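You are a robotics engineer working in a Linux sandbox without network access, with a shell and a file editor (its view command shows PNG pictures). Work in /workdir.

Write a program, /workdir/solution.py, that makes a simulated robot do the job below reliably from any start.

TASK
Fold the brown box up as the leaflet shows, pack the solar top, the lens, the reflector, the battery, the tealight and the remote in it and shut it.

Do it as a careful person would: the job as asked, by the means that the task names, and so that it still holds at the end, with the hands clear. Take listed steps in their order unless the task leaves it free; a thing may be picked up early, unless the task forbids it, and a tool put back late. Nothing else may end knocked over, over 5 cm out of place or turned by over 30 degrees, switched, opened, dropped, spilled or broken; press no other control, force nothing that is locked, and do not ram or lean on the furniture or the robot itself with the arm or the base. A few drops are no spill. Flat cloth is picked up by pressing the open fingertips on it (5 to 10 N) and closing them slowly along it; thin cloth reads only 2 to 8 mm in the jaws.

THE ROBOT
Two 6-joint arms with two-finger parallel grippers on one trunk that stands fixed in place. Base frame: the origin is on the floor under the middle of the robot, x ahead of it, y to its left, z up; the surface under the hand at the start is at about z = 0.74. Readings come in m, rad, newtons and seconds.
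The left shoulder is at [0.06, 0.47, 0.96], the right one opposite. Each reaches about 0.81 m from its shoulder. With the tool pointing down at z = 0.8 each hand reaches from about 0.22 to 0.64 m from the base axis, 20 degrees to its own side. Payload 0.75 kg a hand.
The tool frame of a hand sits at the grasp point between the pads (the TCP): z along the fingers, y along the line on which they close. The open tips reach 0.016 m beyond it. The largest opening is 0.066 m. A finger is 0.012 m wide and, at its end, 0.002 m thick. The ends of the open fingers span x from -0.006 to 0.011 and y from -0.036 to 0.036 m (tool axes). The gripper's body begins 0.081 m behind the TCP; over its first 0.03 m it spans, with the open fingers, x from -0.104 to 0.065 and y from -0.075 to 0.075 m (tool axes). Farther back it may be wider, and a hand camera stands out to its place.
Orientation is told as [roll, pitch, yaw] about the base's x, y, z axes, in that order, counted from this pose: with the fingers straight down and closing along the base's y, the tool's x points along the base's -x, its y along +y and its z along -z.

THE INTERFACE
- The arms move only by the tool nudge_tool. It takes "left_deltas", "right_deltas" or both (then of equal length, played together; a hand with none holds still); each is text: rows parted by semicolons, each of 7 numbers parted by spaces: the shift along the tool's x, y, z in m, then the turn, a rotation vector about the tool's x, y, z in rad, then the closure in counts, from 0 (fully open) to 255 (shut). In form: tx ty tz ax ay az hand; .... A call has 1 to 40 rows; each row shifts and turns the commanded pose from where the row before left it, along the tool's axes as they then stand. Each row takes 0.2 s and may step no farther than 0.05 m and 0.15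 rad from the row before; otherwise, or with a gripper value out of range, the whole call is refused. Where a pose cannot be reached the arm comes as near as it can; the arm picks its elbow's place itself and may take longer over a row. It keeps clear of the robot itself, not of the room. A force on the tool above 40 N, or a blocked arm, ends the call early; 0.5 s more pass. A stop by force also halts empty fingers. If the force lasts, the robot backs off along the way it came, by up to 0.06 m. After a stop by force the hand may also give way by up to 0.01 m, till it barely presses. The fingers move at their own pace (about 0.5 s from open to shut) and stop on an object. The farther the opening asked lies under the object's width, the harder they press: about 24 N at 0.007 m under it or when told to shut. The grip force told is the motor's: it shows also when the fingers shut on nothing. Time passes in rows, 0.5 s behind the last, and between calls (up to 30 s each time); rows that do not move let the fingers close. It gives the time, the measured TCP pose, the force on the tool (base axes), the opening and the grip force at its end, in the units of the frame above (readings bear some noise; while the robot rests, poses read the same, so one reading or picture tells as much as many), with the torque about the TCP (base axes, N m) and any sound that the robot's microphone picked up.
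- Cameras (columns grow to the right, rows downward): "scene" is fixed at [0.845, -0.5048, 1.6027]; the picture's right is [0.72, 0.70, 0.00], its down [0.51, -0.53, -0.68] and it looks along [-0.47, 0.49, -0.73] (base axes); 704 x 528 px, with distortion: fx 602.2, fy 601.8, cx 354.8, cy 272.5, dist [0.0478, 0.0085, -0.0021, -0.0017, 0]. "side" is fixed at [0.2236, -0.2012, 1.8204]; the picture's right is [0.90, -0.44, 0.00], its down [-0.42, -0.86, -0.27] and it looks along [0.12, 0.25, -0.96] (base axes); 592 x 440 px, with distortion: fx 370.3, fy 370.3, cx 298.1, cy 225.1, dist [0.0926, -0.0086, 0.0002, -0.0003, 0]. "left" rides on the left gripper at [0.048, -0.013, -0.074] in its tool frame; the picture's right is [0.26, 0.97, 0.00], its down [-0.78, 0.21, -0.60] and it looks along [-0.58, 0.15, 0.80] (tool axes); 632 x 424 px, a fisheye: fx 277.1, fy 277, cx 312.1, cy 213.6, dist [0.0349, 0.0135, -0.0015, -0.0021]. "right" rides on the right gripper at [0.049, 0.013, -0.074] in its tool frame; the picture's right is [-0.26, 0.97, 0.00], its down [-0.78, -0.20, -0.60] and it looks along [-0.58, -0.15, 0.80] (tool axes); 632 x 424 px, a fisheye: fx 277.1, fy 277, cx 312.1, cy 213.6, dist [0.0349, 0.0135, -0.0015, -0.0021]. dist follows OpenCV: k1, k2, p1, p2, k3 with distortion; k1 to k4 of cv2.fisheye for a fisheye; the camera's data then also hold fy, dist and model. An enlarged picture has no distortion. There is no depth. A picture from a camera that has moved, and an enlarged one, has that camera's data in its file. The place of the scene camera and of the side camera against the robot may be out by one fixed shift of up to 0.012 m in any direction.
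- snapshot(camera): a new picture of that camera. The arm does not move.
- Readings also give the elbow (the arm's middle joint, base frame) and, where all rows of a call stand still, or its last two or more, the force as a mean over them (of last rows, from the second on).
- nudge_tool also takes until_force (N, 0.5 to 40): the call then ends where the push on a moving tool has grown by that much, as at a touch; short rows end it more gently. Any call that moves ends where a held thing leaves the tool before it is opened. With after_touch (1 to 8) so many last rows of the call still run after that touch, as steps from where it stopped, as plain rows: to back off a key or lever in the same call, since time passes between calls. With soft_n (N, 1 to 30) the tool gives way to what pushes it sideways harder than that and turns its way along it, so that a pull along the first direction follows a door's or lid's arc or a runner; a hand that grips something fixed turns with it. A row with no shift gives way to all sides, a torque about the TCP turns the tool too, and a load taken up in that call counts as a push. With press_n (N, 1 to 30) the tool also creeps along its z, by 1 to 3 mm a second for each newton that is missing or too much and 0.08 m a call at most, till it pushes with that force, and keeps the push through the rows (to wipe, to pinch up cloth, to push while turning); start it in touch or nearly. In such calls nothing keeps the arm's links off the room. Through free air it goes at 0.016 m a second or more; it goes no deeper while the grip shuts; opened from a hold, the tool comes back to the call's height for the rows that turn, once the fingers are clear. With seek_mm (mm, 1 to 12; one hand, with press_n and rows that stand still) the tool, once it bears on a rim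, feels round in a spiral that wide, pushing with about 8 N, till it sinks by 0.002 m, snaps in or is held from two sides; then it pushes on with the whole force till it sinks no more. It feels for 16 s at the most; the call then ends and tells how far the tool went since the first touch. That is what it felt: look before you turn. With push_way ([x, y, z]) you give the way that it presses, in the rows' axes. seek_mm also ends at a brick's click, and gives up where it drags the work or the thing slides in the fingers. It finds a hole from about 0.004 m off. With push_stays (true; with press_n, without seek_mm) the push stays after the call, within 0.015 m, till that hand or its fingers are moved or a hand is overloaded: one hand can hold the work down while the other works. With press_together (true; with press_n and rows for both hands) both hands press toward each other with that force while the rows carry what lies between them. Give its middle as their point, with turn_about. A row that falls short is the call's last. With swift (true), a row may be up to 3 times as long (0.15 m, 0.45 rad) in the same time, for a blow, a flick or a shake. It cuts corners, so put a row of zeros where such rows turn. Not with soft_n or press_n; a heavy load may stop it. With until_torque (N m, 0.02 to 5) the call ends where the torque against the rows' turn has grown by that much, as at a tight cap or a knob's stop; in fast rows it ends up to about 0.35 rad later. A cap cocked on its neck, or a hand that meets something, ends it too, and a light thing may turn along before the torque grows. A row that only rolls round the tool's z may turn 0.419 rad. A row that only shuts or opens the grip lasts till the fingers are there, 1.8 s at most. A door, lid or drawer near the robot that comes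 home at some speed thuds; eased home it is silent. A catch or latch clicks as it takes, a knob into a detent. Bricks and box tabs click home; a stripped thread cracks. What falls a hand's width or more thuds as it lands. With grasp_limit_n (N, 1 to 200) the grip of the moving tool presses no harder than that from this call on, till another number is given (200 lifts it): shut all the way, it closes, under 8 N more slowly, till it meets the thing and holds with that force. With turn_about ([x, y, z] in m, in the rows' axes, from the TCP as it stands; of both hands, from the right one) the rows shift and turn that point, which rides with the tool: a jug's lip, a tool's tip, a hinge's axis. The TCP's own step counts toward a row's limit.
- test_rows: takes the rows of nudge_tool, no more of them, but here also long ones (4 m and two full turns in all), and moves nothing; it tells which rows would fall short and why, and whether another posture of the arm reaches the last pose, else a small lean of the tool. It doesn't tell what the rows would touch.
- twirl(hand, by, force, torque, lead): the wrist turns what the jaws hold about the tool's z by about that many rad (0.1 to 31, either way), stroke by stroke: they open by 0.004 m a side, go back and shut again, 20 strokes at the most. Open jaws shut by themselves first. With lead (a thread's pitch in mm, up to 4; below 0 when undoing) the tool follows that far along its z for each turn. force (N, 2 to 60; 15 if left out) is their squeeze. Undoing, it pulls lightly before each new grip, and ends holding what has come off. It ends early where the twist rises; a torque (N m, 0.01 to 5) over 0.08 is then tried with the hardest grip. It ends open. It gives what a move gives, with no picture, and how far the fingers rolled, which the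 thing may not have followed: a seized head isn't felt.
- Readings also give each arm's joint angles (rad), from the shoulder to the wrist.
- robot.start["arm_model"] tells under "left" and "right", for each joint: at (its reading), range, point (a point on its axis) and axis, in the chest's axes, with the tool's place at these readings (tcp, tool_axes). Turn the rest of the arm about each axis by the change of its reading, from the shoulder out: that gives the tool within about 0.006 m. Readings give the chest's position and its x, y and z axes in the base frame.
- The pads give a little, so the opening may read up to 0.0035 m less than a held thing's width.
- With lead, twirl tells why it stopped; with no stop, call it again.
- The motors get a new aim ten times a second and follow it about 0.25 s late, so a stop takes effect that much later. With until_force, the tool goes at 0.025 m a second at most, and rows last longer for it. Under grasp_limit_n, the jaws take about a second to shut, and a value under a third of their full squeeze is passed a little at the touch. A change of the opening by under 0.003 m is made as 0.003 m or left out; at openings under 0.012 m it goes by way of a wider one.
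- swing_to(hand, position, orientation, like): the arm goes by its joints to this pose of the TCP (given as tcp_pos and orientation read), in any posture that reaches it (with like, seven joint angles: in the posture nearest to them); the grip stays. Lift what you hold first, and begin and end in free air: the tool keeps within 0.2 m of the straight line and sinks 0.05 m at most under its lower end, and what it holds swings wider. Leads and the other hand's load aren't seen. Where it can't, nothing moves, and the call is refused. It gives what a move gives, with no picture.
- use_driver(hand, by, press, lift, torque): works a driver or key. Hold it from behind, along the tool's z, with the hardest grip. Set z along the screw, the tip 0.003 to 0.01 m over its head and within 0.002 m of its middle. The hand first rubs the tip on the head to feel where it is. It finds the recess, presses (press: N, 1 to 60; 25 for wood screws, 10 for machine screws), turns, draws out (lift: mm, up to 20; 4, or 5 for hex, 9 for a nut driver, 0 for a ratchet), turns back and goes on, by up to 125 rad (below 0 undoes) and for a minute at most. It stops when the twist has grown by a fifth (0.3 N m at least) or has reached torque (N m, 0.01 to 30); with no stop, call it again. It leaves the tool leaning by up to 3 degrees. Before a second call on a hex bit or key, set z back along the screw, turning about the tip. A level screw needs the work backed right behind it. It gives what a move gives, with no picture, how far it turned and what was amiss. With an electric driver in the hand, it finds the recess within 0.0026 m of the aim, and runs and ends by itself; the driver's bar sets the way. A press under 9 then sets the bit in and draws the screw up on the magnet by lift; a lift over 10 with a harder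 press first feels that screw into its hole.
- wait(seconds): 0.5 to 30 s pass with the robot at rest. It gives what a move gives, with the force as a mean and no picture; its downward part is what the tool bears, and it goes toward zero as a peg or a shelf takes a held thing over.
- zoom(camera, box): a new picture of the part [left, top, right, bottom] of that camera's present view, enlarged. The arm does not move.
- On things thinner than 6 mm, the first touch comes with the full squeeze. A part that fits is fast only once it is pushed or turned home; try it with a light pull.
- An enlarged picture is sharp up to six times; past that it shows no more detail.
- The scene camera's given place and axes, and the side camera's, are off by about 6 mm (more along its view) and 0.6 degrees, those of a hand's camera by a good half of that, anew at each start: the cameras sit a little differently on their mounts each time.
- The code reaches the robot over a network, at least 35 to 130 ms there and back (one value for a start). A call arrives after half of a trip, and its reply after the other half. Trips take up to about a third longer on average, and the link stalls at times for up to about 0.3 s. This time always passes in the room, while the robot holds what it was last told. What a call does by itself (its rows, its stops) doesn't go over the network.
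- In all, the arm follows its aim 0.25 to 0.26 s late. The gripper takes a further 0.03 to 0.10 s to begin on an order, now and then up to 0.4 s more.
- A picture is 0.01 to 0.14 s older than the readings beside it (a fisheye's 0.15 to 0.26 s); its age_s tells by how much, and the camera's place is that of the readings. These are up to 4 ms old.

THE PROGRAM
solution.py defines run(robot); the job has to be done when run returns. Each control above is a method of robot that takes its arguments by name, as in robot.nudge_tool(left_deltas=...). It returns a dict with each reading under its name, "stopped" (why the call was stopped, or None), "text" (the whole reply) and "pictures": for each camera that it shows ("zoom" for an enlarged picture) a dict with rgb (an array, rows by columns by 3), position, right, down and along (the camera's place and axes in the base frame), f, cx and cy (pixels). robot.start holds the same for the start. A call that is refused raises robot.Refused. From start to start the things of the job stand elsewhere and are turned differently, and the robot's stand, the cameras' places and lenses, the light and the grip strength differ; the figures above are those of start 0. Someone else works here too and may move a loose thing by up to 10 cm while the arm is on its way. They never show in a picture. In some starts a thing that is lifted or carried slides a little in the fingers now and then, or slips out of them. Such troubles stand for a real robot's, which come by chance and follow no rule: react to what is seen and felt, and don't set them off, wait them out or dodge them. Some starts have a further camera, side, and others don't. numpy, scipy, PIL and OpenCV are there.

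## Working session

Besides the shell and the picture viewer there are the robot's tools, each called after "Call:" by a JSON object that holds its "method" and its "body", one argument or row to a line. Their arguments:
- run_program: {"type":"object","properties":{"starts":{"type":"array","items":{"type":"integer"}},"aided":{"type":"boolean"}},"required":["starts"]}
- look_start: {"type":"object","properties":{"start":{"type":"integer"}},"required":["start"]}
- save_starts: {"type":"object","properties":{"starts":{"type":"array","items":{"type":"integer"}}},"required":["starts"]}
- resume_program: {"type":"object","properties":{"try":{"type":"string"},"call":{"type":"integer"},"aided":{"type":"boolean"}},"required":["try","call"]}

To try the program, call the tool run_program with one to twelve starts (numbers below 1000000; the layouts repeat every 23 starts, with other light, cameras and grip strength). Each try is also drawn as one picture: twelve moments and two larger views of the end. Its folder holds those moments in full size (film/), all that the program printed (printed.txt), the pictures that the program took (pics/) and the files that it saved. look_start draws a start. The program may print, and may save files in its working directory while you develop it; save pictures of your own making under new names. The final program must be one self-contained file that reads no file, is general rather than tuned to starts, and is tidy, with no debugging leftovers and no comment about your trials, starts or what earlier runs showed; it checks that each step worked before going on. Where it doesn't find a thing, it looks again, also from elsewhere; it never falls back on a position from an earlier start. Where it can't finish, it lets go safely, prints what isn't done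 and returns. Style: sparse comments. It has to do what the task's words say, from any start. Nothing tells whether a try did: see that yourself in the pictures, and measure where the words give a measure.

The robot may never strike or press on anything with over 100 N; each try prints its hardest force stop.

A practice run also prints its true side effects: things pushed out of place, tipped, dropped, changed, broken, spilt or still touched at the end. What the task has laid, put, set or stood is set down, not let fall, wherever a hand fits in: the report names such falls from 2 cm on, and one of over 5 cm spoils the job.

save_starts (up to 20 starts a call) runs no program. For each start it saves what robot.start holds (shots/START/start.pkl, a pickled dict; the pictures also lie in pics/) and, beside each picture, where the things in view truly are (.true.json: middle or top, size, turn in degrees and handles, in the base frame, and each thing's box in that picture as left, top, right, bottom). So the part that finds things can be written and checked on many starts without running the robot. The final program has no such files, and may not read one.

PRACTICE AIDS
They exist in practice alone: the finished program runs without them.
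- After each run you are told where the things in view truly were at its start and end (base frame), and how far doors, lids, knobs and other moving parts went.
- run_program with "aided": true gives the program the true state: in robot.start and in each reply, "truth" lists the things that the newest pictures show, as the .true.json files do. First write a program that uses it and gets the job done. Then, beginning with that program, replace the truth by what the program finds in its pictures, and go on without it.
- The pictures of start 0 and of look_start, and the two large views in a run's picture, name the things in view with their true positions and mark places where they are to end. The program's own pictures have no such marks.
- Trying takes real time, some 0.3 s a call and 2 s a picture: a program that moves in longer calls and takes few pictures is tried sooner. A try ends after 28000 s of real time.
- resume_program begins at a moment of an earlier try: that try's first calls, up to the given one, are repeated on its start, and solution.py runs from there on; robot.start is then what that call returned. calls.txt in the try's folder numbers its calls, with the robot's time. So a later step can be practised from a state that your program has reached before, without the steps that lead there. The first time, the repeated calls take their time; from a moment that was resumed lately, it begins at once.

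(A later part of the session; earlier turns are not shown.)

```bash
cd /workdir; ls runs/087_start138 runs/087_start138/film; cat runs/087_start138/printed.txt | tail -20; tail -130 runs/087_start138/calls.txt | cut -c1-200
```

```text
runs/087_start138:
calls.txt
film
film.png
pics
printed.txt
solution.py

runs/087_start138/film:
00_0s.png
01_56s.png
02_99s.png
03_164s.png
04_270s.png
05_422s.png
06_591s.png
07_821s.png
08_1016s.png
09_1250s.png
10_1467s.png
11_1801s.png
While shutting the lid: the lid is jammed
While shutting the lid: the lid is jammed
Stopped: a hand met something on its way. Not done: shut the lid
700 1519.2 s nudge_tool
701 1521.2 s nudge_tool
702 1523.0 s nudge_tool
703 1530.8 s nudge_tool
704 1532.3 s nudge_tool
705 1533.2 s nudge_tool
706 1534.0 s nudge_tool
707 1534.8 s nudge_tool
708 1538.0 s nudge_tool
709 1539.1 s nudge_tool
710 1540.1 s nudge_tool
711 1541.1 s nudge_tool
712 1542.1 s nudge_tool
713 1543.1 s nudge_tool
714 1544.2 s nudge_tool
715 1545.2 s nudge_tool
716 1546.2 s nudge_tool
717 1547.2 s nudge_tool
718 1548.3 s wait
719 1549.3 s nudge_tool
720 1550.5 s wait
721 1551.5 s nudge_tool
722 1552.6 s wait
723 1556.3 s nudge_tool
724 1558.5 s nudge_tool
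725 1559.7 s nudge_tool
726 1568.5 s nudge_tool
727 1569.7 s wait
728 1569.8 s snapshot
729 1569.9 s snapshot
730 1578.9 s nudge_tool
731 1580.7 s nudge_tool
732 1585.9 s nudge_tool
733 1587.5 s nudge_tool
734 1588.4 s nudge_tool
735 1589.8 s nudge_tool
736 1591.8 s nudge_tool
737 1593.4 s nudge_tool
738 1594.2 s nudge_tool
739 1595.2 s nudge_tool
740 1597.3 s nudge_tool
741 1598.7 s nudge_tool
742 1603.7 s nudge_tool
743 1608.7 s nudge_tool
744 1615.3 s wait
745 1620.6 s nudge_tool
746 1621.8 s nudge_tool
747 1623.6 s nudge_tool
748 1630.7 s nudge_tool
749 1631.9 s wait
750 1632.0 s snapshot
751 1632.2 s snapshot
752 1638.4 s nudge_tool
753 1639.6 s wait
754 1639.7 s snapshot
755 1639.8 s snapshot
756 1648.0 s nudge_tool
757 1649.4 s nudge_tool
758 1650.2 s nudge_tool
759 1652.5 s nudge_tool
760 1653.8 s nudge_tool
761 1655.0 s nudge_tool
762 1661.4 s nudge_tool
763 1664.0 s nudge_tool
764 1667.0 s nudge_tool
765 1670.1 s nudge_tool
766 1673.3 s nudge_tool
767 1676.0 s nudge_tool
768 1677.9 s nudge_tool
769 1679.1 s nudge_tool
770 1680.3 s nudge_tool
771 1682.0 s nudge_tool
772 1683.3 s nudge_tool
773 1688.7 s nudge_tool
774 1690.9 s nudge_tool
775 1692.3 s nudge_tool
776 1693.7 s nudge_tool
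777 1695.4 s nudge_tool
778 1697.1 s nudge_tool
779 1698.3 s nudge_tool
780 1699.5 s nudge_tool
781 1701.0 s nudge_tool
782 1702.2 s nudge_tool
783 1703.4 s nudge_tool
784 1706.1 s nudge_tool
785 1707.7 s nudge_tool
786 1709.9 s nudge_tool
787 1712.6 s nudge_tool
788 1718.4 s nudge_tool
789 1719.2 s swing_to
790 1720.1 s swing_to
791 1721.3 s wait
792 1721.4 s snapshot
793 1721.5 s snapshot
794 1727.8 s nudge_tool
795 1729.0 s wait
796 1729.0 s snapshot
797 1729.2 s snapshot
798 1741.7 s nudge_tool
799 1744.3 s nudge_tool
800 1745.5 s nudge_tool
801 1748.6 s nudge_tool
802 1751.8 s nudge_tool
803 1754.5 s nudge_tool
804 1756.4 s nudge_tool
805 1757.6 s nudge_tool
806 1758.8 s nudge_tool
807 1760.4 s nudge_tool
808 1761.7 s nudge_tool
809 1767.1 s nudge_tool
810 1769.3 s nudge_tool
811 1770.7 s nudge_tool
812 1772.1 s nudge_tool
813 1773.5 s nudge_tool
814 1775.0 s nudge_tool
815 1776.2 s nudge_tool
816 1777.5 s nudge_tool
817 1778.9 s nudge_tool
818 1780.5 s nudge_tool
819 1782.3 s nudge_tool
820 1784.7 s nudge_tool
821 1790.4 s nudge_tool
822 1791.3 s swing_to
823 1792.1 s swing_to
824 1793.3 s wait
825 1793.4 s snapshot
826 1793.5 s snapshot
827 1798.2 s nudge_tool
828 1799.4 s nudge_tool
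829 1800.6 s nudge_tool
```

View /workdir/runs/087_start138/film.png

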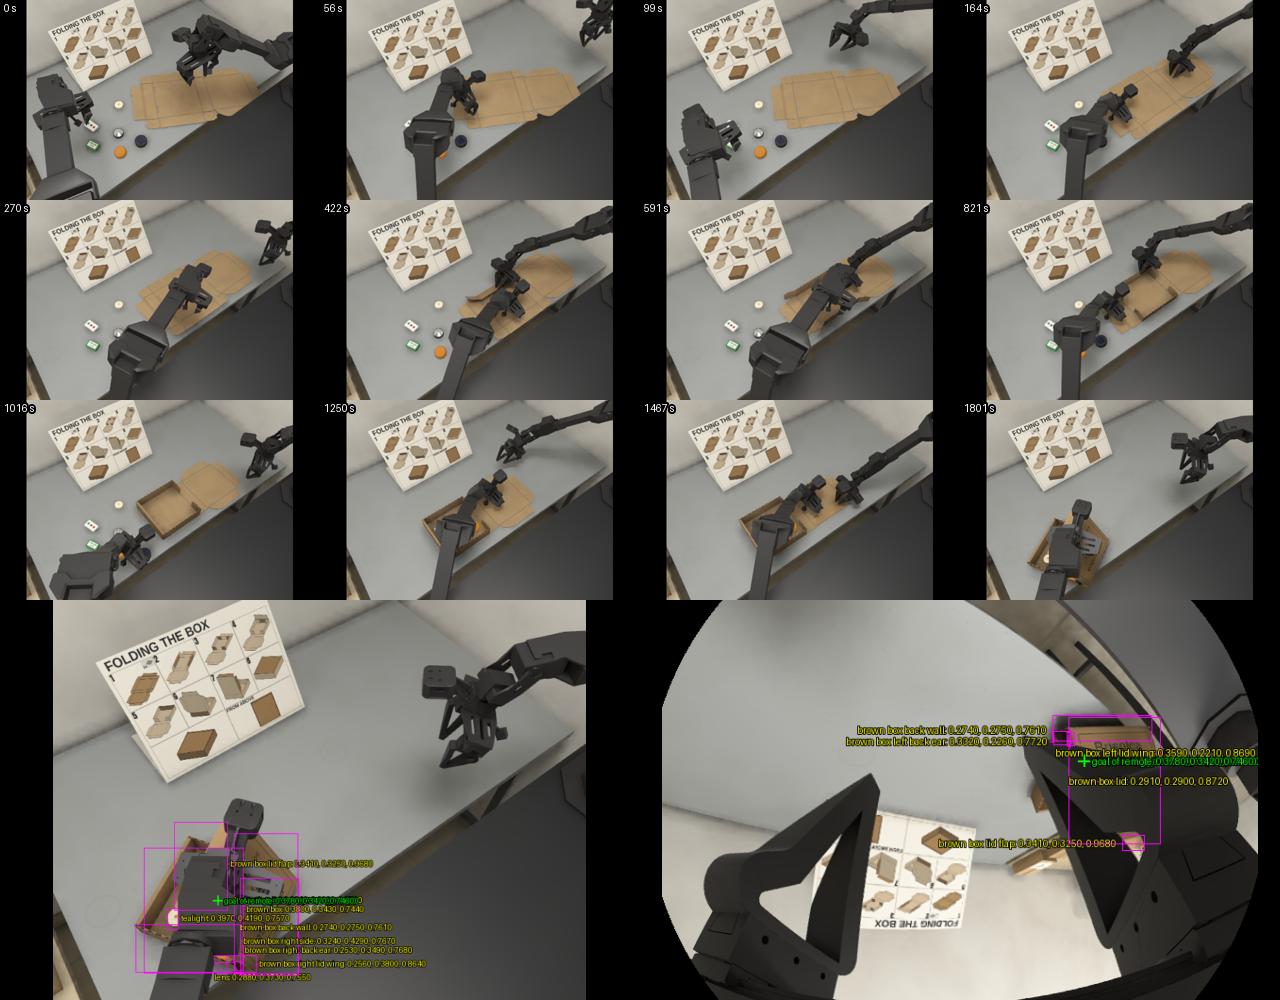

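```bash
cd /workdir/dev; cat a_core.py
```

```text
import re

import cv2
import numpy as np
from scipy.ndimage import map_coordinates
from scipy.optimize import least_squares
from scipy.spatial.transform import Rotation

X, Y, Z = np.eye(3)
inv = np.linalg.inv
DOWN = np.diag([-1., 1., -1.])
UPPER_ARM, FOREARM, HAND = .3059, .3, .1998
UPPER_BEND = np.arctan2(.3, .06)
JOINT_LOW = np.array([-3.0, -1.78, .07, -3.0, -1.8, -3.0])
JOINT_HIGH = np.array([3.0, 1.2, 3.07, 3.0, 2.16, 3.0])
JOINT_FRICTION = np.array([.0035, .012, .0075, .004, .004, .004])
JOINT_STIFFNESS = np.array([110., 265., 230., 60., 80., 15.])
OPEN = .066
HAND_BODY = np.array([(x, side * y, z) for side in (-1, 1) for x, y, z in (
    (.02, .076, -.072), (-.02, .076, -.072), (.02, .076, -.1), (-.02, .076, -.1), (.065, .027, -.074), (-.104, .026, -.085))])
TABLE, CARD = .74, .003


class Trouble(Exception):
    pass


def unit(v):
    v = np.asarray(v, float)
    return v / np.linalg.norm(v)


def polar(degrees):
    return np.array([np.cos(np.radians(degrees)), 0, np.sin(np.radians(degrees))])


def pose(R=np.eye(3), p=(0, 0, 0)):
    T = np.eye(4)
    T[:3, :3], T[:3, 3] = R, p
    return T


def shift(*p):
    return pose(p=np.hstack(p))


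def rot(axis, degrees):
    return Rotation.from_rotvec(unit(axis) * np.radians(degrees)).as_matrix()


def turn(axis, degrees, about=(0, 0, 0)):
    R = rot(axis, degrees)
    return pose(R, np.asarray(about) - R @ about)


def from_vector(v):
    return pose(Rotation.from_rotvec(v[3:]).as_matrix(), v[:3])


def to_vector(T):
    return np.r_[T[:3, 3], Rotation.from_matrix(T[:3, :3]).as_rotvec()]


def apply(T, points):
    return np.asarray(points, float) @ T[:3, :3].T + T[:3, 3]


def fingertip(side=0, gap=0.):
    return np.array([.006, side * gap / 2, .016])


def tool_at(R, place, point=fingertip()):
    return pose(R, np.asarray(place, float) - R @ point)


class Arm:
    """Kinematics of one arm, its calibration and the state of its joints' friction."""

    def __init__(self, name, reply):
        self.name = name
        self.shoulder = np.array(reply['arm_model'][name]['point'][1]) + reply['chest position']
        self.signs = np.array([-1, 1, 1, -1, 1, -1]) if name == 'left' else np.ones(6)
        self.offsets, self.mount, self.eye = np.zeros(6), np.eye(4), None
        self.gap = reply[name + '_finger_gap']
        self.trim, self.kept_off = np.zeros(6), 0
        self.astray = True  # the commanded pose isn't known till a swing has set it
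        self.read(reply)
        self.restart()

    def read(self, reply):
        self.q = np.array(reply[self.name + '_joint angles'])[[0, 1, 3, 4, 5, 6]] * self.signs
        R = Rotation.from_euler('xyz', reply[self.name + '_orientation']).as_matrix() @ DOWN
        self.reading = pose(R, reply[self.name + '_tcp_pos'])
        self.opening = reply[self.name + '_finger_gap']

    def restart(self):
        self.sent, self.aim, self.way = self.reading, self.q, np.zeros(6)

    def forward(self, q):
        rise, dip = UPPER_BEND - q[1], q[1] + q[2] - np.pi / 2
        r = UPPER_ARM * np.cos(rise) + FOREARM * np.cos(dip)
        z = UPPER_ARM * np.sin(rise) - FOREARM * np.sin(dip)
        R = (Rotation.from_euler('ZY', [q[0], dip]) * Rotation.from_euler('XYX', q[3:])).as_matrix() @ rot(Y, 90)
        return pose(R, self.shoulder + [r * np.cos(q[0]), r * np.sin(q[0]), z] + HAND * R[:, 2])

    def true(self, q):
        return self.mount @ self.forward(q + self.offsets)

    def solve(self, T, near=None, slack=1e-6):
        """Joint readings that put the real tool at T, give or take some slack, or None."""
        S = inv(self.mount) @ T
        w = S[:3, 3] - HAND * S[:3, 2] - self.shoulder
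        r, d = np.hypot(w[0], w[1]), np.clip(np.linalg.norm(w), .1, UPPER_ARM + FOREARM - .003)
        waist = np.arctan2(w[1], w[0])
        rise = np.arctan2(w[2], r) + np.arccos((UPPER_ARM ** 2 + d * d - FOREARM ** 2) / (2 * UPPER_ARM * d))
        dip = -np.arctan2(w[2] - UPPER_ARM * np.sin(rise), r - UPPER_ARM * np.cos(rise))
        M = Rotation.from_euler('ZY', [waist, dip]).as_matrix().T @ S[:3, :3] @ rot(Y, -90)
        a, b, c = Rotation.from_matrix(M).as_euler('XYX')
        if near is not None and np.cos(a - near[3]) < 0:
            a, b, c = a - np.copysign(np.pi, a), -b, c - np.copysign(np.pi, c)
        q = np.array([waist, UPPER_BEND - rise, dip + np.pi / 2 - UPPER_BEND + rise, a, b, c]) - self.offsets
        q = np.clip(q, JOINT_LOW, JOINT_HIGH)
        return q if (abs(self.true(q) - T) * [1, 1, 1, 3]).max() < slack else None

    def reach(self, T, near=None):
        q = self.solve(T, near, .06)
        if q is None:
            raise Trouble(f'the {self.name} hand cannot reach {np.round(T[:3, 3], 3)}')
        return q

    def order(self, q):
        """The pose to command so that sag and friction leave the joints at q, but short of the robot's platform."""
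        self.way = np.clip(self.way + (q - self.aim) / .001, -1, 1)
        self.aim = q
        upper, fore = UPPER_ARM * np.cos(UPPER_BEND - q[1]), FOREARM * np.sin(q[1] + q[2])
        sag = np.array([0, .004 + .045 * upper + .025 * fore, .025 * fore, 0, 0, 0])
        T = self.forward(q + JOINT_FRICTION * self.way - sag + self.trim)
        x, _, z = apply(T, HAND_BODY).T
        self.kept_off = max(0, *np.interp(z, [.825, .87, .9], [.176, .162, 0]) - x)
        return shift(self.kept_off, 0, 0) @ T

    def pushing(self, T, force, point=fingertip()):
        """The pose to aim at so that the point of a tool held up at T pushes with that force."""
        q = self.reach(T)
        J = np.array([apply(self.true(q + e * 1e-5), point) - apply(T, point) for e in np.eye(6)]) / 1e-5
        return self.true(q + J @ force / JOINT_STIFFNESS)

    @property
    def now(self):
        return self.true(self.q)

    @property
    def goal(self):
        return self.true(self.aim)

    def tip(self, side=0):
        return apply(self.now, fingertip(side, self.opening))


class Rig:
    def __init__(self, robot):
        self.robot, self.clicks, self.stops = robot, 0, 0
        self.left, self.right = self.arms = [Arm(name, robot.start) for name in ('left', 'right')]

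    def call(self, control, **arguments):
        reply = getattr(self.robot, control)(**arguments)
        self.clicks += ' '.join(re.findall(r'heard:.*', reply['text'])).count('click')
        for arm in self.arms:
            arm.read(reply)
            arm.astray |= bool(reply['stopped']) or f'{arm.name} hand out of reach' in reply['text']
        return reply

    def swing(self, arm, T):
        q, arm.trim = arm.reach(T), np.zeros(6)
        sent = arm.order(q)
        angles = Rotation.from_matrix(sent[:3, :3] @ DOWN).as_euler('xyz')
        like = np.insert(q * arm.signs, 2, 0)
        self.call('swing_to', hand=arm.name, position=sent[:3, 3].tolist(), orientation=angles.tolist(), like=like.tolist())
        arm.sent, arm.astray = sent, False

    def move(self, ways, step=.03, **options):
        """Takes each arm through its waypoints: poses, or (pose, gap) pairs. False where a force stopped it."""
        ways = {arm: [w if isinstance(w, tuple) else (w, None) for w in way] for arm, way in ways.items()}
        length = max(map(len, ways.values()))
        last = {arm: (arm.goal, arm.gap, arm.aim) for arm in ways}
        plan = {arm: [] for arm in ways}
        for i in range(length):
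            targets = {arm: way[min(i, len(way) - 1)] for arm, way in ways.items()}
            moves = {arm: to_vector(inv(last[arm][0]) @ targets[arm][0]) for arm in ways}
            count = max(max(np.linalg.norm(v[:3]) / step, np.linalg.norm(v[3:]) / min(.09, step * 10)) for v in moves.values())
            count = max(1, int(np.ceil(count - .01)))
            for arm, (T, gap) in targets.items():
                start, first_gap, q = last[arm]
                gap = first_gap if gap is None else gap
                for t in np.arange(1, count + 1) / count:
                    q = arm.reach(start @ from_vector(moves[arm] * t), q)
                    plan[arm].append((q, first_gap + t * (gap - first_gap)))
                last[arm] = T, gap, q
        return self.play(plan, **options)

    def play(self, plan, **options):
        """Runs rows of (joints, gap) for each arm."""
        done, length = 0, max(map(len, plan.values()))
        while done < length:
            texts = {}
            for arm, rows in plan.items():
                lines = []
                for q, arm.gap in rows[done:done + 40]:
                    sent = arm.order(q)
                    closure = int(np.clip(round(255 * (1 - arm.gap / OPEN)), 0, 255))
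                    step = to_vector(inv(arm.sent) @ sent)
                    step /= max(1, np.linalg.norm(step[:3]) / .049, np.linalg.norm(step[3:]) / .148)
                    lines.append(' '.join(f'{v:.6f}' for v in step) + f' {closure}')
                    arm.sent = arm.sent @ from_vector(step)
                texts[arm.name + '_deltas'] = ';'.join(lines)
            stopped = self.call('nudge_tool', **texts, **options)['stopped']
            if not stopped:
                done += 40
                continue
            print('stopped:', stopped)  # note(
            for arm in self.arms:
                arm.restart()
            row = re.search(r'row (\d+)', stopped)
            if not (row and 'left the tool' in stopped):
                self.stops += 1
                return False
            done += int(row[1])
        return True

    def travel(self, goals):
        """Takes arms through free air by their joints, each to a pose or a (pose, gap) pair."""
        goals = {arm: goal if isinstance(goal, tuple) else (goal, arm.gap) for arm, goal in goals.items()}
        ends = {arm: arm.reach(T) for arm, (T, _) in goals.items()}
        count = max(np.abs(q - arm.aim) @ [.5, .5, .4, .25, .3, .25] for arm, q in ends.items())
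        shares = np.linspace(0, 1, int(count / .04) + 3)[1:]
        plan = {arm: [(arm.aim + t * (q - arm.aim), goals[arm][1]) for t in shares] for arm, q in ends.items()}
        if not self.play(plan):
            raise Trouble('a hand met something on its way')
        for arm, (T, _) in goals.items():
            if arm.astray or np.abs(arm.q - arm.aim).max() > .04:
                print('resync', arm.name, arm.q - arm.aim)  # note(
                self.swing(arm, T)

    def settle(self, arms, tolerance=.001, tries=4):
        """In free air: corrects what the friction model left over."""
        goals = {arm: arm.goal for arm in arms}
        for _ in range(tries):
            off = [arm for arm in arms if np.linalg.norm(apply(goals[arm], fingertip()) - arm.tip()) > tolerance + 2 * arm.kept_off]
            if not off:
                return
            for arm in off:
                arm.trim = np.clip(arm.trim + .8 * (arm.aim - arm.q), -.015, .015)
                arm.aim = arm.q
            self.move({arm: [goals[arm]] for arm in off})

    def land(self, arm, T):
        """Comes down to a pose just over the table, slowly at the last."""
        for height, step, tolerance in (.01, .015, .003), (0, .004, .0015):
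            self.move({arm: [shift(0, 0, height) @ T]}, step=step)
            self.settle([arm], tolerance)

    def look(self, camera, pause=.6):
        if pause:
            self.call('wait', seconds=pause)
        return self.view(self.robot.snapshot(camera=camera), camera)

    def view(self, reply, camera):
        return View(reply['pictures'][camera], camera, {arm.name: arm for arm in self.arms}.get(camera))
```

```bash
cd /workdir/dev; cat a_fold.py
```

```text
def corner(side=0, gap=0.):
    """The fingertip's corner that is lowest when the hand leans towards its camera."""
    return np.array([.011, side * gap / 2, .016])


def hinge(x, y, heading):
    """A crease's frame on the flat blank: x runs out along the flap, z up."""
    return pose(rot(Z, heading), (x, y, CARD / 2))


def stance(arm, H, lean, tilt=0):
    """Tool axes that close along H's x, point back along it by tilt and lean to the shoulder; and which finger is outermost."""
    side = np.sign((arm.shoulder - H[:3, 3]) @ H[:3, 1])
    return H[:3, :3] @ rot(Y, tilt) @ rot(X, -side * lean) @ rot(Z, -side * 90) @ DOWN, side


class Hold:
    """One hand that pins the card to the table."""

    def __init__(self, rig, arm, B, spot, lean=35, force=20, hover=.005):
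        self.rig, self.arm, self.force, self.hover = rig, arm, force, hover
        self.T = tool_at(stance(arm, B, lean)[0], apply(B, [*spot, CARD]), corner())
        rig.travel({arm: (shift(0, 0, .09) @ self.T, .012)})
        rig.move({arm: [shift(0, 0, hover) @ self.T]}, step=.02)
        rig.settle([arm], .002)

    def against(self, push):
        return self.arm.pushing(self.T, -.45 * push * [1, 1, 0] - self.force * Z, corner())

    def press(self):
        self.rig.move({self.arm: [self.against(0 * Z)]}, step=.005)
        return self

    def release(self, height=.09):
        self.rig.move({self.arm: [shift(0, 0, self.hover) @ self.T]}, step=.008)
        self.rig.move({self.arm: [shift(0, 0, height) @ self.T]})


class Fold:
    """One hand that pushes a flap over, from where its rim stands a little off the table."""

    def __init__(self, rig, arm, H, reach, start, lean=35, tilt=8):
        self.rig, self.arm, self.H, self.reach, self.start = rig, arm, H, reach, start
        self.R, self.side = stance(arm, H, lean, tilt)
        self.slope, self.depth, self.floor = 83 - tilt, .008 if tilt < 20 else .01, 0

    def hover(self):
        self.rig.travel({self.arm: (shift(0, 0, .09) @ self.tool(self.start, .008 * X), self.gap(self.start))})
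        return self

    def touch(self):
        self.rig.land(self.arm, self.tool(self.start, .008 * X))
        self.rig.move({self.arm: [self.tool(self.start)]}, step=.004)
        return self

    def gap(self, angle):
        return np.interp(angle, [30, 60, 110, 150], [OPEN, .025, .025, .014])

    def point(self, angle):
        return corner(self.side, self.gap(angle))

    def place(self, angle):
        edge, face = self.reach * polar(angle) - CARD / 2 * polar(angle + 90), polar(max(angle, self.slope))
        return edge - face * min(self.depth, (edge[2] - self.floor) / face[2])

    def tool(self, angle, off=0 * X):
        return tool_at(self.R, apply(self.H, self.place(angle) + off), self.point(angle))

    def push(self, hold, top, dwell=4):
        rig, arm, bias, angle = self.rig, self.arm, 0 * X, self.start
        for goal in [*np.arange(angle + 2, top - 3, 10), top, top, top]:
            ways = {arm: [], hold.arm: []}
            for angle in (angle + goal) / 2, goal:
                way = polar(max(angle + 90, self.slope + 85))
                force = self.H[:3, :3] @ way * (min(2.5 + .135 * angle, 7) if self.slope > 60 else 7) / (way @ polar(angle + 90))
                ways[arm].append((arm.pushing(self.tool(angle, bias), force, self.point(angle)), self.gap(angle)))
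                ways[hold.arm].append(hold.against(force))
            if not rig.move(ways, step=.005):
                break
            if goal == top:
                rig.call('wait', seconds=dwell)
            miss = apply(inv(self.H) @ arm.now, self.point(angle)) - self.place(angle)
            bias = bias - .6 * miss
            note(rig, f' a {angle} e {1000*miss@polar(angle):.1f} {1000*miss@polar(angle+90):.1f} b {1000*bias@polar(angle):.1f} {1000*bias@polar(angle+90):.1f}', 'side|wing|flap')
        back = [self.tool(a) for a in np.arange(angle, .5 * top, -10)] + [self.tool(.5 * top, .008 * X)]
        rig.move({arm: back + [shift(0, 0, .05) @ back[-1]], hold.arm: [hold.against(0 * Z)]}, step=.008)


def drag(rig, B, G):
    """Presses both hands on the flat blank and slides it towards G."""
    spots = {rig.left: (0, .13), rig.right: (.02, -.2)}

    def tool(arm, share, z=CARD):
        place = apply(B @ from_vector(share * to_vector(inv(B) @ G)), [*spots[arm], z])
        return tool_at(stance(arm, shift(B[:3, 3]), 25)[0], place, corner())

    force = {arm: 4 * unit((tool(arm, 1) - tool(arm, 0))[:3, 3]) - 12 * Z for arm in spots}
    rig.travel({arm: (tool(arm, 0, .07), .02) for arm in spots})
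    rig.move({arm: [tool(arm, 0, .008)] for arm in spots}, step=.015)
    rig.settle(rig.arms, .002)
    rig.move({arm: [arm.pushing(tool(arm, 0), -12 * Z, corner())] for arm in spots}, step=.005)
    rig.move({arm: [arm.pushing(tool(arm, t), force[arm], corner()) for t in (.1, .5, 1.3, 1.3)] for arm in spots}, step=.008)
    rig.move({arm: [shift(0, 0, .004) @ arm.now, shift(0, 0, .07) @ arm.now] for arm in spots}, step=.01)


def crease_side(rig, B, sx, flat, top=40):
    """Pins one side and lifts the blank by its other edge, which leaves the pinned side a little raised."""
    holder, arm = rig.arms[::-sx]
    H, reach = B @ hinge(sx * .1015, -.015, 90 + 90 * sx), .253
    hold = Hold(rig, holder, B, (sx * .122, -.015), 32).press()
    R, side = stance(arm, H, 32, 12 if flat else 8)
    point, squeeze = corner(side, OPEN), 11 if flat else 6

    def push(*steps, step=.003):
        forces = [H[:3, :3] @ force for _, force in steps]
        rig.move({arm: [arm.pushing(tool_at(R, apply(H, place), point), force, point) for (place, _), force in zip(steps, forces)],
                  holder: [hold.against(force) for force in forces]}, step=step)
        return apply(inv(H) @ arm.now, point)

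    def lifted(angle, share=1):
        return first + reach * (polar(angle) - X), share * ((.5 + .04 * angle) * polar(angle + 90) - squeeze * polar(angle))

    rig.travel({arm: (tool_at(R, apply(H, [reach + .008, 0, .07]), point), OPEN)})
    rig.land(arm, tool_at(R, apply(H, [reach + .007, 0, .005]), point))
    floor = push(([reach + .005, 0, -CARD / 2], -(5 if flat else 1) * Z))[2]
    first = push(([reach - .002, 0, floor], [-4, 0, -5] if flat else [-2, 0, 0]))
    first = push((first, [-squeeze, 0, -3 * flat]))
    note(rig, f' in {1000*first}', 'side')
    for angle in range(10, top + 1, 10):
        miss = push(lifted(angle - 8), lifted(angle - 5), lifted(angle), step=.006) - lifted(angle)[0]
        note(rig, f' a {angle} e {1000*miss@polar(angle):.1f} {1000*miss@polar(angle+90):.1f}', 'side')
        if miss @ polar(angle) < -.012:
            break
    rig.call('wait', seconds=5)
    low = max(.5 * (angle - 15), 3)
    push(*[lifted(a, .6) for a in np.linspace(angle, low, 5)], (lifted(low)[0] + .015 * X, 0 * X), step=.01)
    rig.move({arm: [shift(0, 0, .04) @ arm.goal]})
    hold.release()


def fold_side(rig, B, sx, start, top):
    holder, arm = rig.arms[::sx]
    hold = Hold(rig, holder, B, (-sx * .065, -.01), 33).press()
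    Fold(rig, arm, B @ hinge(sx * .1015, -.005, 90 - 90 * sx), .05, start).hover().touch().push(hold, top)
    hold.release()


def fold_ears(rig, B, sy, ears, top):
    holder, arm = rig.arms[::-sy]
    hold = Hold(rig, holder, B, (0, -sy * .08), 30, 15).press()
    for sx, angle in ears.items():
        fold_ear(rig, arm, B, sx, sy, top, min(angle - 7, max(angle, 0) - 25))
    hold.release()


def crease_front(rig, B, top=42):
    """Pins the front wall, stands both sides straight and tips the tray about the wall's crease, which leaves the wall a little raised."""
    arm, hold = rig.right, Hold(rig, rig.left, B, (0, .14)).press()
    far, near = (tool_at(stance(arm, B, 25)[0], apply(B, [x, -.055, .028])) for x in (.1, -.1015))
    let_go(rig, arm, pinch(rig, arm, far, .04))
    T = pinch(rig, arm, near, .04)

    def tipped(angle):
        tip = apply(B @ turn(X, -angle, [0, .1065, CARD / 2]) @ inv(B) @ T, fingertip())
        return tool_at(rot(B[:3, 0], -.65 * angle) @ T[:3, :3], tip)

    rig.move({arm: [arm.pushing(tipped(a), 2 * Z) for a in np.linspace(0, top, 8)]}, step=.012)
    rig.call('wait', seconds=6)
    note(rig, f'tipped gap {1000*arm.opening:.1f}', 'wall|side')
    rig.move({arm: [tipped(a) for a in np.linspace(top, 10, 6)]}, step=.012)
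    let_go(rig, arm, tipped(12))
    hold.release()


def finger_hull(R, side, gap, depth):
    """Corners of the part of a finger that lies less than depth above its tip, from the tip."""
    tip = (np.array([[x, side * (gap / 2 + y), .016] for x in (.001, .011) for y in (0, .002)]) - corner(side, gap)) @ R.T
    root = (np.array([[x, side * (gap / 2 + y), -.049] for x in (-.027, .029) for y in (.008, .027)]) - corner(side, gap)) @ R.T
    return np.vstack([tip, tip + (root - tip) * ((depth - tip[:, 2:]) / (root - tip)[:, 2:])])


def fold_ear(rig, arm, B, sx, sy, top=158, start=-25):
    """Swings an ear of an upright side inwards, pushing low on it so that the side stays up."""
    pivot = np.array([sx * .1015, sy * .103, 0])
    R, side = stance(arm, B @ hinge(*pivot[:2], 90 - 90 * sx), 35 if sx == sy == 1 else 25)
    point = corner(side, OPEN)

    def push(angle):
        return np.array([-sx * np.cos(np.radians(angle)), -sy * np.sin(np.radians(angle)), 0])

    def place(angle, clear=0):
        along = np.array([-sx * np.sin(np.radians(angle)), sy * np.cos(np.radians(angle)), 0])
        height = np.interp(angle, [60, 120], [.012, .028])
        hull = finger_hull(B[:3, :3].T @ R, side, OPEN, .048 - height)
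        reaches = hull @ push(angle)
        touch = np.average(hull, 0, np.exp(reaches / .002))
        return pivot + (.043 - touch @ along) * along - (reaches.max() + CARD / 2 + clear) * push(angle) + height * Z

    def tool(angle, clear=0, off=0 * X):
        return tool_at(R, apply(B, place(angle, clear) + off), point)

    rig.travel({arm: (shift(0, 0, .07) @ tool(start, .008), OPEN)})
    rig.move({arm: [tool(start, .008)]}, step=.015)
    rig.settle([arm], .002)
    bias, angle = 0 * X, start
    for goal in [*np.arange(20, top - 5, 30), top, top, top]:
        angles = np.linspace(angle, goal, 4)[1:]
        rig.move({arm: [arm.pushing(tool(a, 0, bias), B[:3, :3] @ push(a) * np.clip(a / 20, 0, 2), point) for a in angles]}, step=.006)
        angle = goal
        if goal == top:
            rig.call('wait', seconds=3)
        miss = apply(inv(B) @ arm.now, point) - place(angle)
        bias = bias - .6 * miss
        note(rig, f' a {angle} e {1000*miss}', ('N' if sx<0 else 'F')+'('+('f' if sy>0 else 'b')+'ear|side)')
        if np.linalg.norm(miss) > .01:
            break
    back = [tool(a) for a in np.arange(angle, 80, -10)] + [tool(80, .004)]
    rig.move({arm: back + [shift(0, 0, .06) @ back[-1]]}, step=.01)


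def roll_front(rig, B, shape):
    """Raises the front wall and rolls the inner wall down over the ears with one finger, while the other comes to back the wall."""
    arm, H = rig.left, B @ hinge(-.01, .1065, 90)
    hold = Hold(rig, rig.right, B, (.055, -.005), 38).press()
    sprung = sum(shape) > 120
    first = (90, 100, 13) if sprung else (max(shape[0], 8), *shape[1:])
    later = (40, 11, 9), (90, 11, 9), (90, 13, 12), (90, 100, 13), (90, 90, 90)
    start = sum(first)
    stages = np.array([first, *(stage for stage in later if sum(stage) > start + 15)])

    def place(angle):
        wall, top, _ = (np.interp(angle, stages.sum(1), column) for column in stages.T)
        edge = .051 * polar(wall) + .007 * polar(wall + top) + .049 * polar(angle) - CARD / 2 * polar(angle + 90)
        face = polar(max(angle, 84))
        return edge - face * (min(.012, edge[2] / face[2]) if angle < 90 else np.interp(angle, [215, 240], [.012, .005]))

    def grip(angle):
        tilt = np.interp(angle, [140, 160, 180, 200, 230], [32, 25, 12, 0, -7])
        R, outer = stance(arm, H, np.interp(angle, [40, 160], [0, 25]), tilt)
        backing = (np.interp(angle, [160, 190, 230], [.014, .002, -.001]) - place(max(angle, 160))[0]) / np.cos(np.radians(tilt))
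        gap = backing * np.interp(angle, [70, 130], [0, 1])
        return R, corner(-outer, gap + np.interp(angle, [150, 200], [.004, 0])), gap

    def tool(angle, off=0 * X):
        R, point, _ = grip(angle)
        return tool_at(R, apply(H, place(angle) + off), point)

    if sprung:
        push_upright(rig, H)
    else:
        rig.travel({arm: (shift(0, 0, .09) @ tool(start, .01 * X), 0)})
        rig.land(arm, tool(start, .01 * X))
    rig.move({arm: [(tool(start), grip(start)[2])]}, step=.004)
    bias, angle = 0 * X, start
    for goal in range(int(start) // 15 * 15 + 15, 241, 15):
        ways = {arm: [], hold.arm: []}
        for angle in np.linspace(angle, goal, 4)[1:]:
            way = polar(max(angle + 90, 155))
            force = way * np.interp(angle, [8, 50, 110, 115, 200, 210], [1.5, 3.5, 3.5, 7, 8, 9]) / (way @ polar(angle + 90))
            force = H[:3, :3] @ np.minimum(force, [0, 0, np.inf]) * ((angle - 200) / 40 if sprung else 1)
            ways[arm].append((arm.pushing(tool(angle, bias), force, grip(angle)[1]), grip(angle)[2]))
            ways[hold.arm].append(hold.against(force))
        if not rig.move(ways, step=.006):
            rig.move({arm: [shift(0, 0, .07) @ arm.now]})
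            break
        miss = apply(inv(H) @ arm.now, grip(angle)[1]) - place(angle)
        bias = bias - .6 * miss
        note(rig, f' a {angle:.0f} e {1000*miss[[0,2]]} b {1000*bias[[0,2]]} gap {1000*grip(angle)[2]:.0f} {1000*arm.opening:.0f}', 'wall|lid|inner')
    else:
        lock_front(rig, H, hold)
    hold.release()


def push_upright(rig, H):
    """Stands a front wall that has sprung back up again with the outer finger, the other one high over the inner wall."""
    arm = rig.left
    R, outer = stance(arm, H, 5, 45)
    point = corner(outer, OPEN)
    before, upright = (tool_at(R, apply(H, [x, 0, .024]), point) for x in (.045, .002))
    rig.travel({arm: (shift(0, 0, .08) @ before, OPEN)})
    rig.move({arm: [before]}, step=.015)
    rig.settle([arm], .002)
    rig.move({arm: [arm.pushing(upright, -6 * H[:3, 0], point)]}, step=.005)
    note(rig, ' upright', 'wall|lid|inner')


def lock_front(rig, H, hold):
    """Squeezes the foot of the inner wall past its dead centre and lets the tabs find their slots."""
    arm = rig.left
    R, outer = stance(arm, H, 25, -5)

    def go(x, z, gap, closure, down):
        point = corner(-outer, gap)
        T = arm.pushing(tool_at(R, apply(H, [x, 0, z]), point), -down * Z, point)
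        rig.move({arm: [(T, closure), T], hold.arm: [hold.against(0 * Z)]}, step=.004)
        note(rig, f' lock {1000*apply(inv(H)@arm.now,corner(-outer,arm.opening))[[0,2]]} gap {1000*arm.opening:.1f}', 'fwall|top|inner')

    go(-.031, .0015, .033, .033, 8)
    go(-.0135, .007, .016, 0, 0)
    rig.call('wait', seconds=3)
    for closure, down in (0, 0), (0, 8), (.005, 8), (.008, 8), (.011, 8), (.014, 8):
        go(-.0095, .007, .009, closure, down)
    let_go(rig, arm, arm.now)


def seat_front(rig, B):
    """Squeezes the foot of the inner wall and eases off again, while the other hand presses the tabs down."""
    left, right = rig.arms
    T = tool_at(stance(right, B @ hinge(0, .1, 205), 10, 43)[0], apply(B, [-.08, .0995, .054]))
    held = take_front(rig, B, .072, .011)
    rig.travel({right: (shift(0, -.1, .06) @ T, 0)})
    note(rig, f' pinched {1000*left.opening:.1f}', 'fwall|top|inner')
    rig.move({right: [shift(0, 0, .02) @ T, shift(0, 0, .006) @ T]}, step=.015)
    rig.settle([right], .0015)
    rig.move({right: [right.pushing(T, -16 * Z)] * 2}, step=.004)
    note(rig, f' pressed {1000*apply(inv(B),right.tip())}', 'fwall|top|inner')
    for closure in .005, .008, .011, .014:
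        rig.move({left: [(held, closure), held]})
        note(rig, f' gap {1000*left.opening:.1f}', 'fwall|top|inner')
    rig.move({right: [shift(0, 0, .005) @ T, shift(0, 0, .02) @ T, shift(0, -.1, .06) @ T]}, step=.015)
    let_go(rig, left, held)


def press_front(rig, B):
    """Presses on the wall's top to send the tabs home."""
    arm = rig.left
    T = tool_at(stance(arm, B @ hinge(0, .1, 180), 0, 28)[0], apply(B, [0, .0995, .053]))
    rig.travel({arm: (shift(0, 0, .06) @ T, 0)})
    rig.move({arm: [shift(0, 0, .006) @ T]}, step=.015)
    rig.settle([arm], .0015)
    rig.move({arm: [arm.pushing(T, -15 * Z)] * 3}, step=.004)
    rig.move({arm: [shift(0, 0, .005) @ T]}, step=.008)
    rig.move({arm: [shift(0, 0, .07) @ T]})
    note(rig, ' re-pressed', 'fwall|top|inner')


def pinch(rig, arm, T, gap=.03):
    rig.travel({arm: (shift(0, 0, .07) @ T, gap)})
    rig.move({arm: [T]}, step=.015)
    rig.settle([arm], .002)
    rig.move({arm: [(T, 0), T, T]})
    return T


def let_go(rig, arm, T):
    rig.move({arm: [(T, .03), T, shift(0, 0, .07) @ T]})


def take_front(rig, B, x=.002, z=.018):
    lean = np.interp(B[1, 3], [-.1, .1], [25, -3])
    return pinch(rig, rig.left, tool_at(stance(rig.left, B @ hinge(0, .103, 90), lean)[0], apply(B, [x, .103, z])))


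def carry(rig, B, G):
    """Takes the tray by its front wall and slides it to G."""
    T = G @ inv(B) @ take_front(rig, B)
    rig.move({rig.left: [T]}, step=.008)
    rig.settle([rig.left], .002)
    let_go(rig, rig.left, T)


def slip_under(rig, B, T, run_up=.025, gap=OPEN):
    """Tilts the tray so that the lid leaves the table while the right hand's lower finger slides under it to T. The left hand keeps its grip."""
    left, right = rig.arms
    inside = shift(0, 0, .009) @ T
    outside = shift(-run_up * B[:3, 1]) @ inside
    rig.travel({right: (shift(0, 0, .09) @ outside, gap)})
    rig.move({right: [outside]}, step=.015)
    held = take_front(rig, B)
    rig.move({left: [B @ turn(X, -15, [0, .106, 0]) @ inv(B) @ held] * 2}, step=.005)
    note(rig, ' tilted', 'wall|lid|inner')
    rig.move({right: [inside]}, step=.01)
    rig.settle([right], .0015)
    rig.move({right: [T]}, step=.005)
    rig.move({left: [held] * 2}, step=.005)
    note(rig, ' lowered', 'wall|lid|inner')
    return held


def raise_wing(rig, B, sx, top=45):
    """Slips a finger under the end of a wing and bends it up while the other hand pins the lid."""
    arm = rig.right
    R, lower = stance(arm, B @ hinge(0, 0, -90), 15 * (sx > 0), 45)
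    point = fingertip(lower, OPEN)

    def place(angle):
        x, _, z = .033 * polar(angle)
        return np.array([sx * (.098 + x + .0086), -.323, max(z - .009, .005)])

    def tool(angle, off=0 * X):
        return tool_at(R, apply(B, place(angle) + off), point)

    let_go(rig, rig.left, slip_under(rig, B, tool(22), .035))
    hold = Hold(rig, rig.left, B, (sx * .025, -.26), 42, 20, .02)
    bias, angle = 0 * X, 22
    for goal in 22, 34, top, top:
        ways = {arm: [], hold.arm: []}
        for angle in (angle + goal) / 2, goal:
            force = B[:3, :3] @ (9 * polar(angle + 90) * [sx, 0, 1] + 5 * Y)
            ways[arm].append(arm.pushing(tool(angle, bias), force, point))
            ways[hold.arm].append(hold.against(force))
        rig.move(ways, step=.004)
        if goal == top:
            rig.call('wait', seconds=2)
        miss = apply(inv(B) @ arm.now, point) - place(angle)
        bias = bias - .6 * miss
        note(rig, f' w {angle} e {1000*miss}', 'wall|lid|inner')
    rig.move({arm: [tool(20), tool(20, -.03 * Y), tool(20, .06 * Z - .04 * Y)], hold.arm: [hold.against(0 * Z)]}, step=.008)
    hold.release()


def fold_wing(rig, B, sx, start, top):
    fold = Fold(rig, rig.right, B @ hinge(sx * .098, -.315, 90 - 90 * sx), .041, start, 34 + 4 * sx).hover()
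    hold = Hold(rig, rig.left, B, (0, -.255), 42).press()
    fold.touch().push(hold, top)
    hold.release()


def fold_flap(rig, B, start, top):
    fold = Fold(rig, rig.right, B @ hinge(0, -.3565, -90), .0425, max(start, 12), 10, 40)
    if start > 25:
        fold.hover().touch()
    else:
        let_go(rig, rig.left, slip_under(rig, B, fold.tool(fold.start)))
    hold = Hold(rig, rig.left, B, (0, -.28), 42, 20, .015)
    fold.push(hold, top, .5)
    hold.release()


def on_lid(angle, reach):
    """A place on the lid's outer face, in the back wall's hinge frame, when the lid points at that angle."""
    wall = np.interp(angle, [0, 23, 104], [0, 13, 90])
    return .0515 * polar(wall) + reach * polar(angle) - CARD / 2 * polar(angle + 90)


def under_lid(arm, H, angle, off=0 * X):
    return tool_at(stance(arm, H, 10, 45)[0], apply(H, on_lid(angle, .2025) - .03 * polar(max(angle, 68)) + off))


def raise_lid(rig, B):
    """Holds the tray and lifts the lid by its end till the back wall stands, then lets it come back to about where it rests."""
    arm, H = rig.right, B @ hinge(-.025, -.1065, -90)
    held = slip_under(rig, B, under_lid(arm, H, 11), .05, 0)
    rig.move({rig.left: [rig.left.pushing(B @ turn(X, 9, [0, .103, .018]) @ inv(B) @ held, -8 * Z)]}, step=.005)
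    for angles in np.linspace(11, 60, 8), np.linspace(65, 115, 8):
        rig.move({arm: [arm.pushing(under_lid(arm, H, a), H[:3, :3] @ polar(a + 90) * 1.5) for a in angles]}, step=.012)
        note(rig, f' lid {angles[-1]}', 'wall|lid|inner')
    rig.call('wait', seconds=6)
    rig.move({arm: [under_lid(arm, H, a) for a in np.linspace(115, 35, 9)] + [under_lid(arm, H, 35, .06 * X)]}, step=.02)
    rig.move({arm: [under_lid(arm, H, 35, .06 * X + .08 * Z)]})
    let_go(rig, rig.left, held)


def span(arm, H, upper, lower, force=0 * X, lean=0):
    """The waypoint that has the fingertips at two places in H, pushing with that force."""
    across = np.subtract(lower, upper)
    R, side = stance(arm, H, lean, np.degrees(np.arctan2(-across[2], across[0])))
    gap = min(np.linalg.norm(across), OPEN)
    return arm.pushing(tool_at(R, apply(H, upper), fingertip(-side, gap)), H[:3, :3] @ force), gap


def upper_tip(arm, H):
    return apply(inv(H), arm.tip(-stance(arm, H, 0)[1]))


def shut_lid(rig, B, start):
    """The right hand brings the lid over and backs the box, while the left hand stops it sliding and then tucks the flap in."""
    left, right = rig.arms
    H, F = B @ hinge(-.025, -.1065, -90), B @ hinge(-.025, 0, 90)

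    def place(angle):
        return on_lid(angle, np.interp(angle, [85, 100, 108], [.175, .09, .05]))

    def closer(angle, off=0 * X, push=0):
        force = polar(angle + 90) * np.interp(angle, [60, 85, 108, 115], [0, 1, 3.5, 7]) - push * X
        across = polar(np.interp(angle, [100, 120], [-45, -38])) * np.interp(angle, [108, 125], [1e-4, OPEN])
        if angle > 142:
            across = [.002, 0, .036] - place(angle)
        return span(right, H, place(angle) + off, place(angle) + across + off, force, 10)

    def backstop(y, z, push=0):
        return span(left, F, [y, 0, z], [y, 0, z] + 1e-4 * polar(-45), -push * X)

    def on_top(rise):
        return [-.1065, 0, .0515] + .181 * polar(rise) + CARD / 2 * polar(rise + 90)

    def on_flap(rise, fold):
        return [-.1065, 0, .0515] + .2025 * polar(rise) + .028 * polar(rise - fold) + CARD / 2 * polar(rise - fold + 90)

    def go(ways, step):
        if not rig.move(ways, step=step):
            raise Trouble('the lid is jammed')

    rig.travel({left: backstop(.135, .11), right: closer(start, .09 * X + .05 * Z)})
    go({left: [backstop(.12, .04), backstop(.111, .038)], right: [closer(start, .03 * X), closer(start)]}, .012)
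    bias, angle = 0 * X, start
    for goal in 65, 85, 100, 110, 125, 135, 142, 148, 148:
        angles = np.linspace(angle, goal, 4)[1:]
        go({right: [closer(a, bias) for a in angles], left: [backstop(.11, .038, np.interp(a, [70, 115, 147], [0, 5, 0])) for a in angles]}, .008)
        angle = goal
        miss = upper_tip(right, H) - place(angle)
        bias = bias - .6 * miss
        note(rig, f' a {angle} e {1000*miss[[0,2]]}', 'wall|lid|inner')
    wide = .064 * polar(8)
    go({left: [backstop(.17, .045), backstop(.17, .21), span(left, F, on_top(46), on_top(46) + wide)]}, .02)
    go({left: [span(left, F, on_top(rise), on_top(rise) + wide, -Z) for rise in (36, 29)]}, .008)
    lead = on_top(29) - upper_tip(left, F)
    note(rig, f' caught {1000*lead}', 'wall|lid|inner')
    for rise, fold in (28, 55), (28, 72), (28, 87), (28, 98), (26, 105), (22, 105), (17, 104), (13, 103), (10, 101):
        force = polar(rise - fold - 90) * np.interp(fold, [58, 104], [0, 8]) - 3 * Z
        go({left: [span(left, F, on_top(rise) + lead, on_flap(rise, fold) + lead, force)], right: [closer(angle, bias, -force[0])]}, .005)
        slip, miss = upper_tip(left, F) - on_top(rise), upper_tip(right, H) - place(angle)
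        lead, bias = lead - .6 * slip, bias - .6 * miss * X
        note(rig, f' t {rise} {fold} {1000*slip[[0,2]]} {1000*miss[[0,2]]} gap {1000*left.gap:.0f} {1000*left.opening:.0f}', 'wall|lid|inner')
    go({left: [span(left, F, on_top(9) + lead, on_top(9) + lead + .056 * polar(-22), -3 * Z)], right: [closer(angle, bias)]}, .005)
    note(rig, ' out', 'wall|lid|inner')
    pressed = span(left, F, on_top(0) + lead, on_top(0) + lead + .06 * polar(-22), -3 * Z)
    go({left: [pressed], right: [closer(angle, bias, 2)]}, .004)
    note(rig, ' pressed', 'wall|lid|inner')
    rig.call('wait', seconds=5)
    rig.move({right: [closer(angle, .015 * X), closer(angle, .05 * X + .08 * Z)]}, step=.008)
    note(rig, ' off', 'wall|lid|inner')
    rig.move({left: [span(left, F, on_top(3), on_top(3) + .06 * polar(-22))]}, step=.004)
    note(rig, ' eased', 'wall|lid|inner')
    rig.move({left: [shift(0, .1, .15) @ left.goal]})
    note(rig, ' free', 'wall|lid|inner')
```

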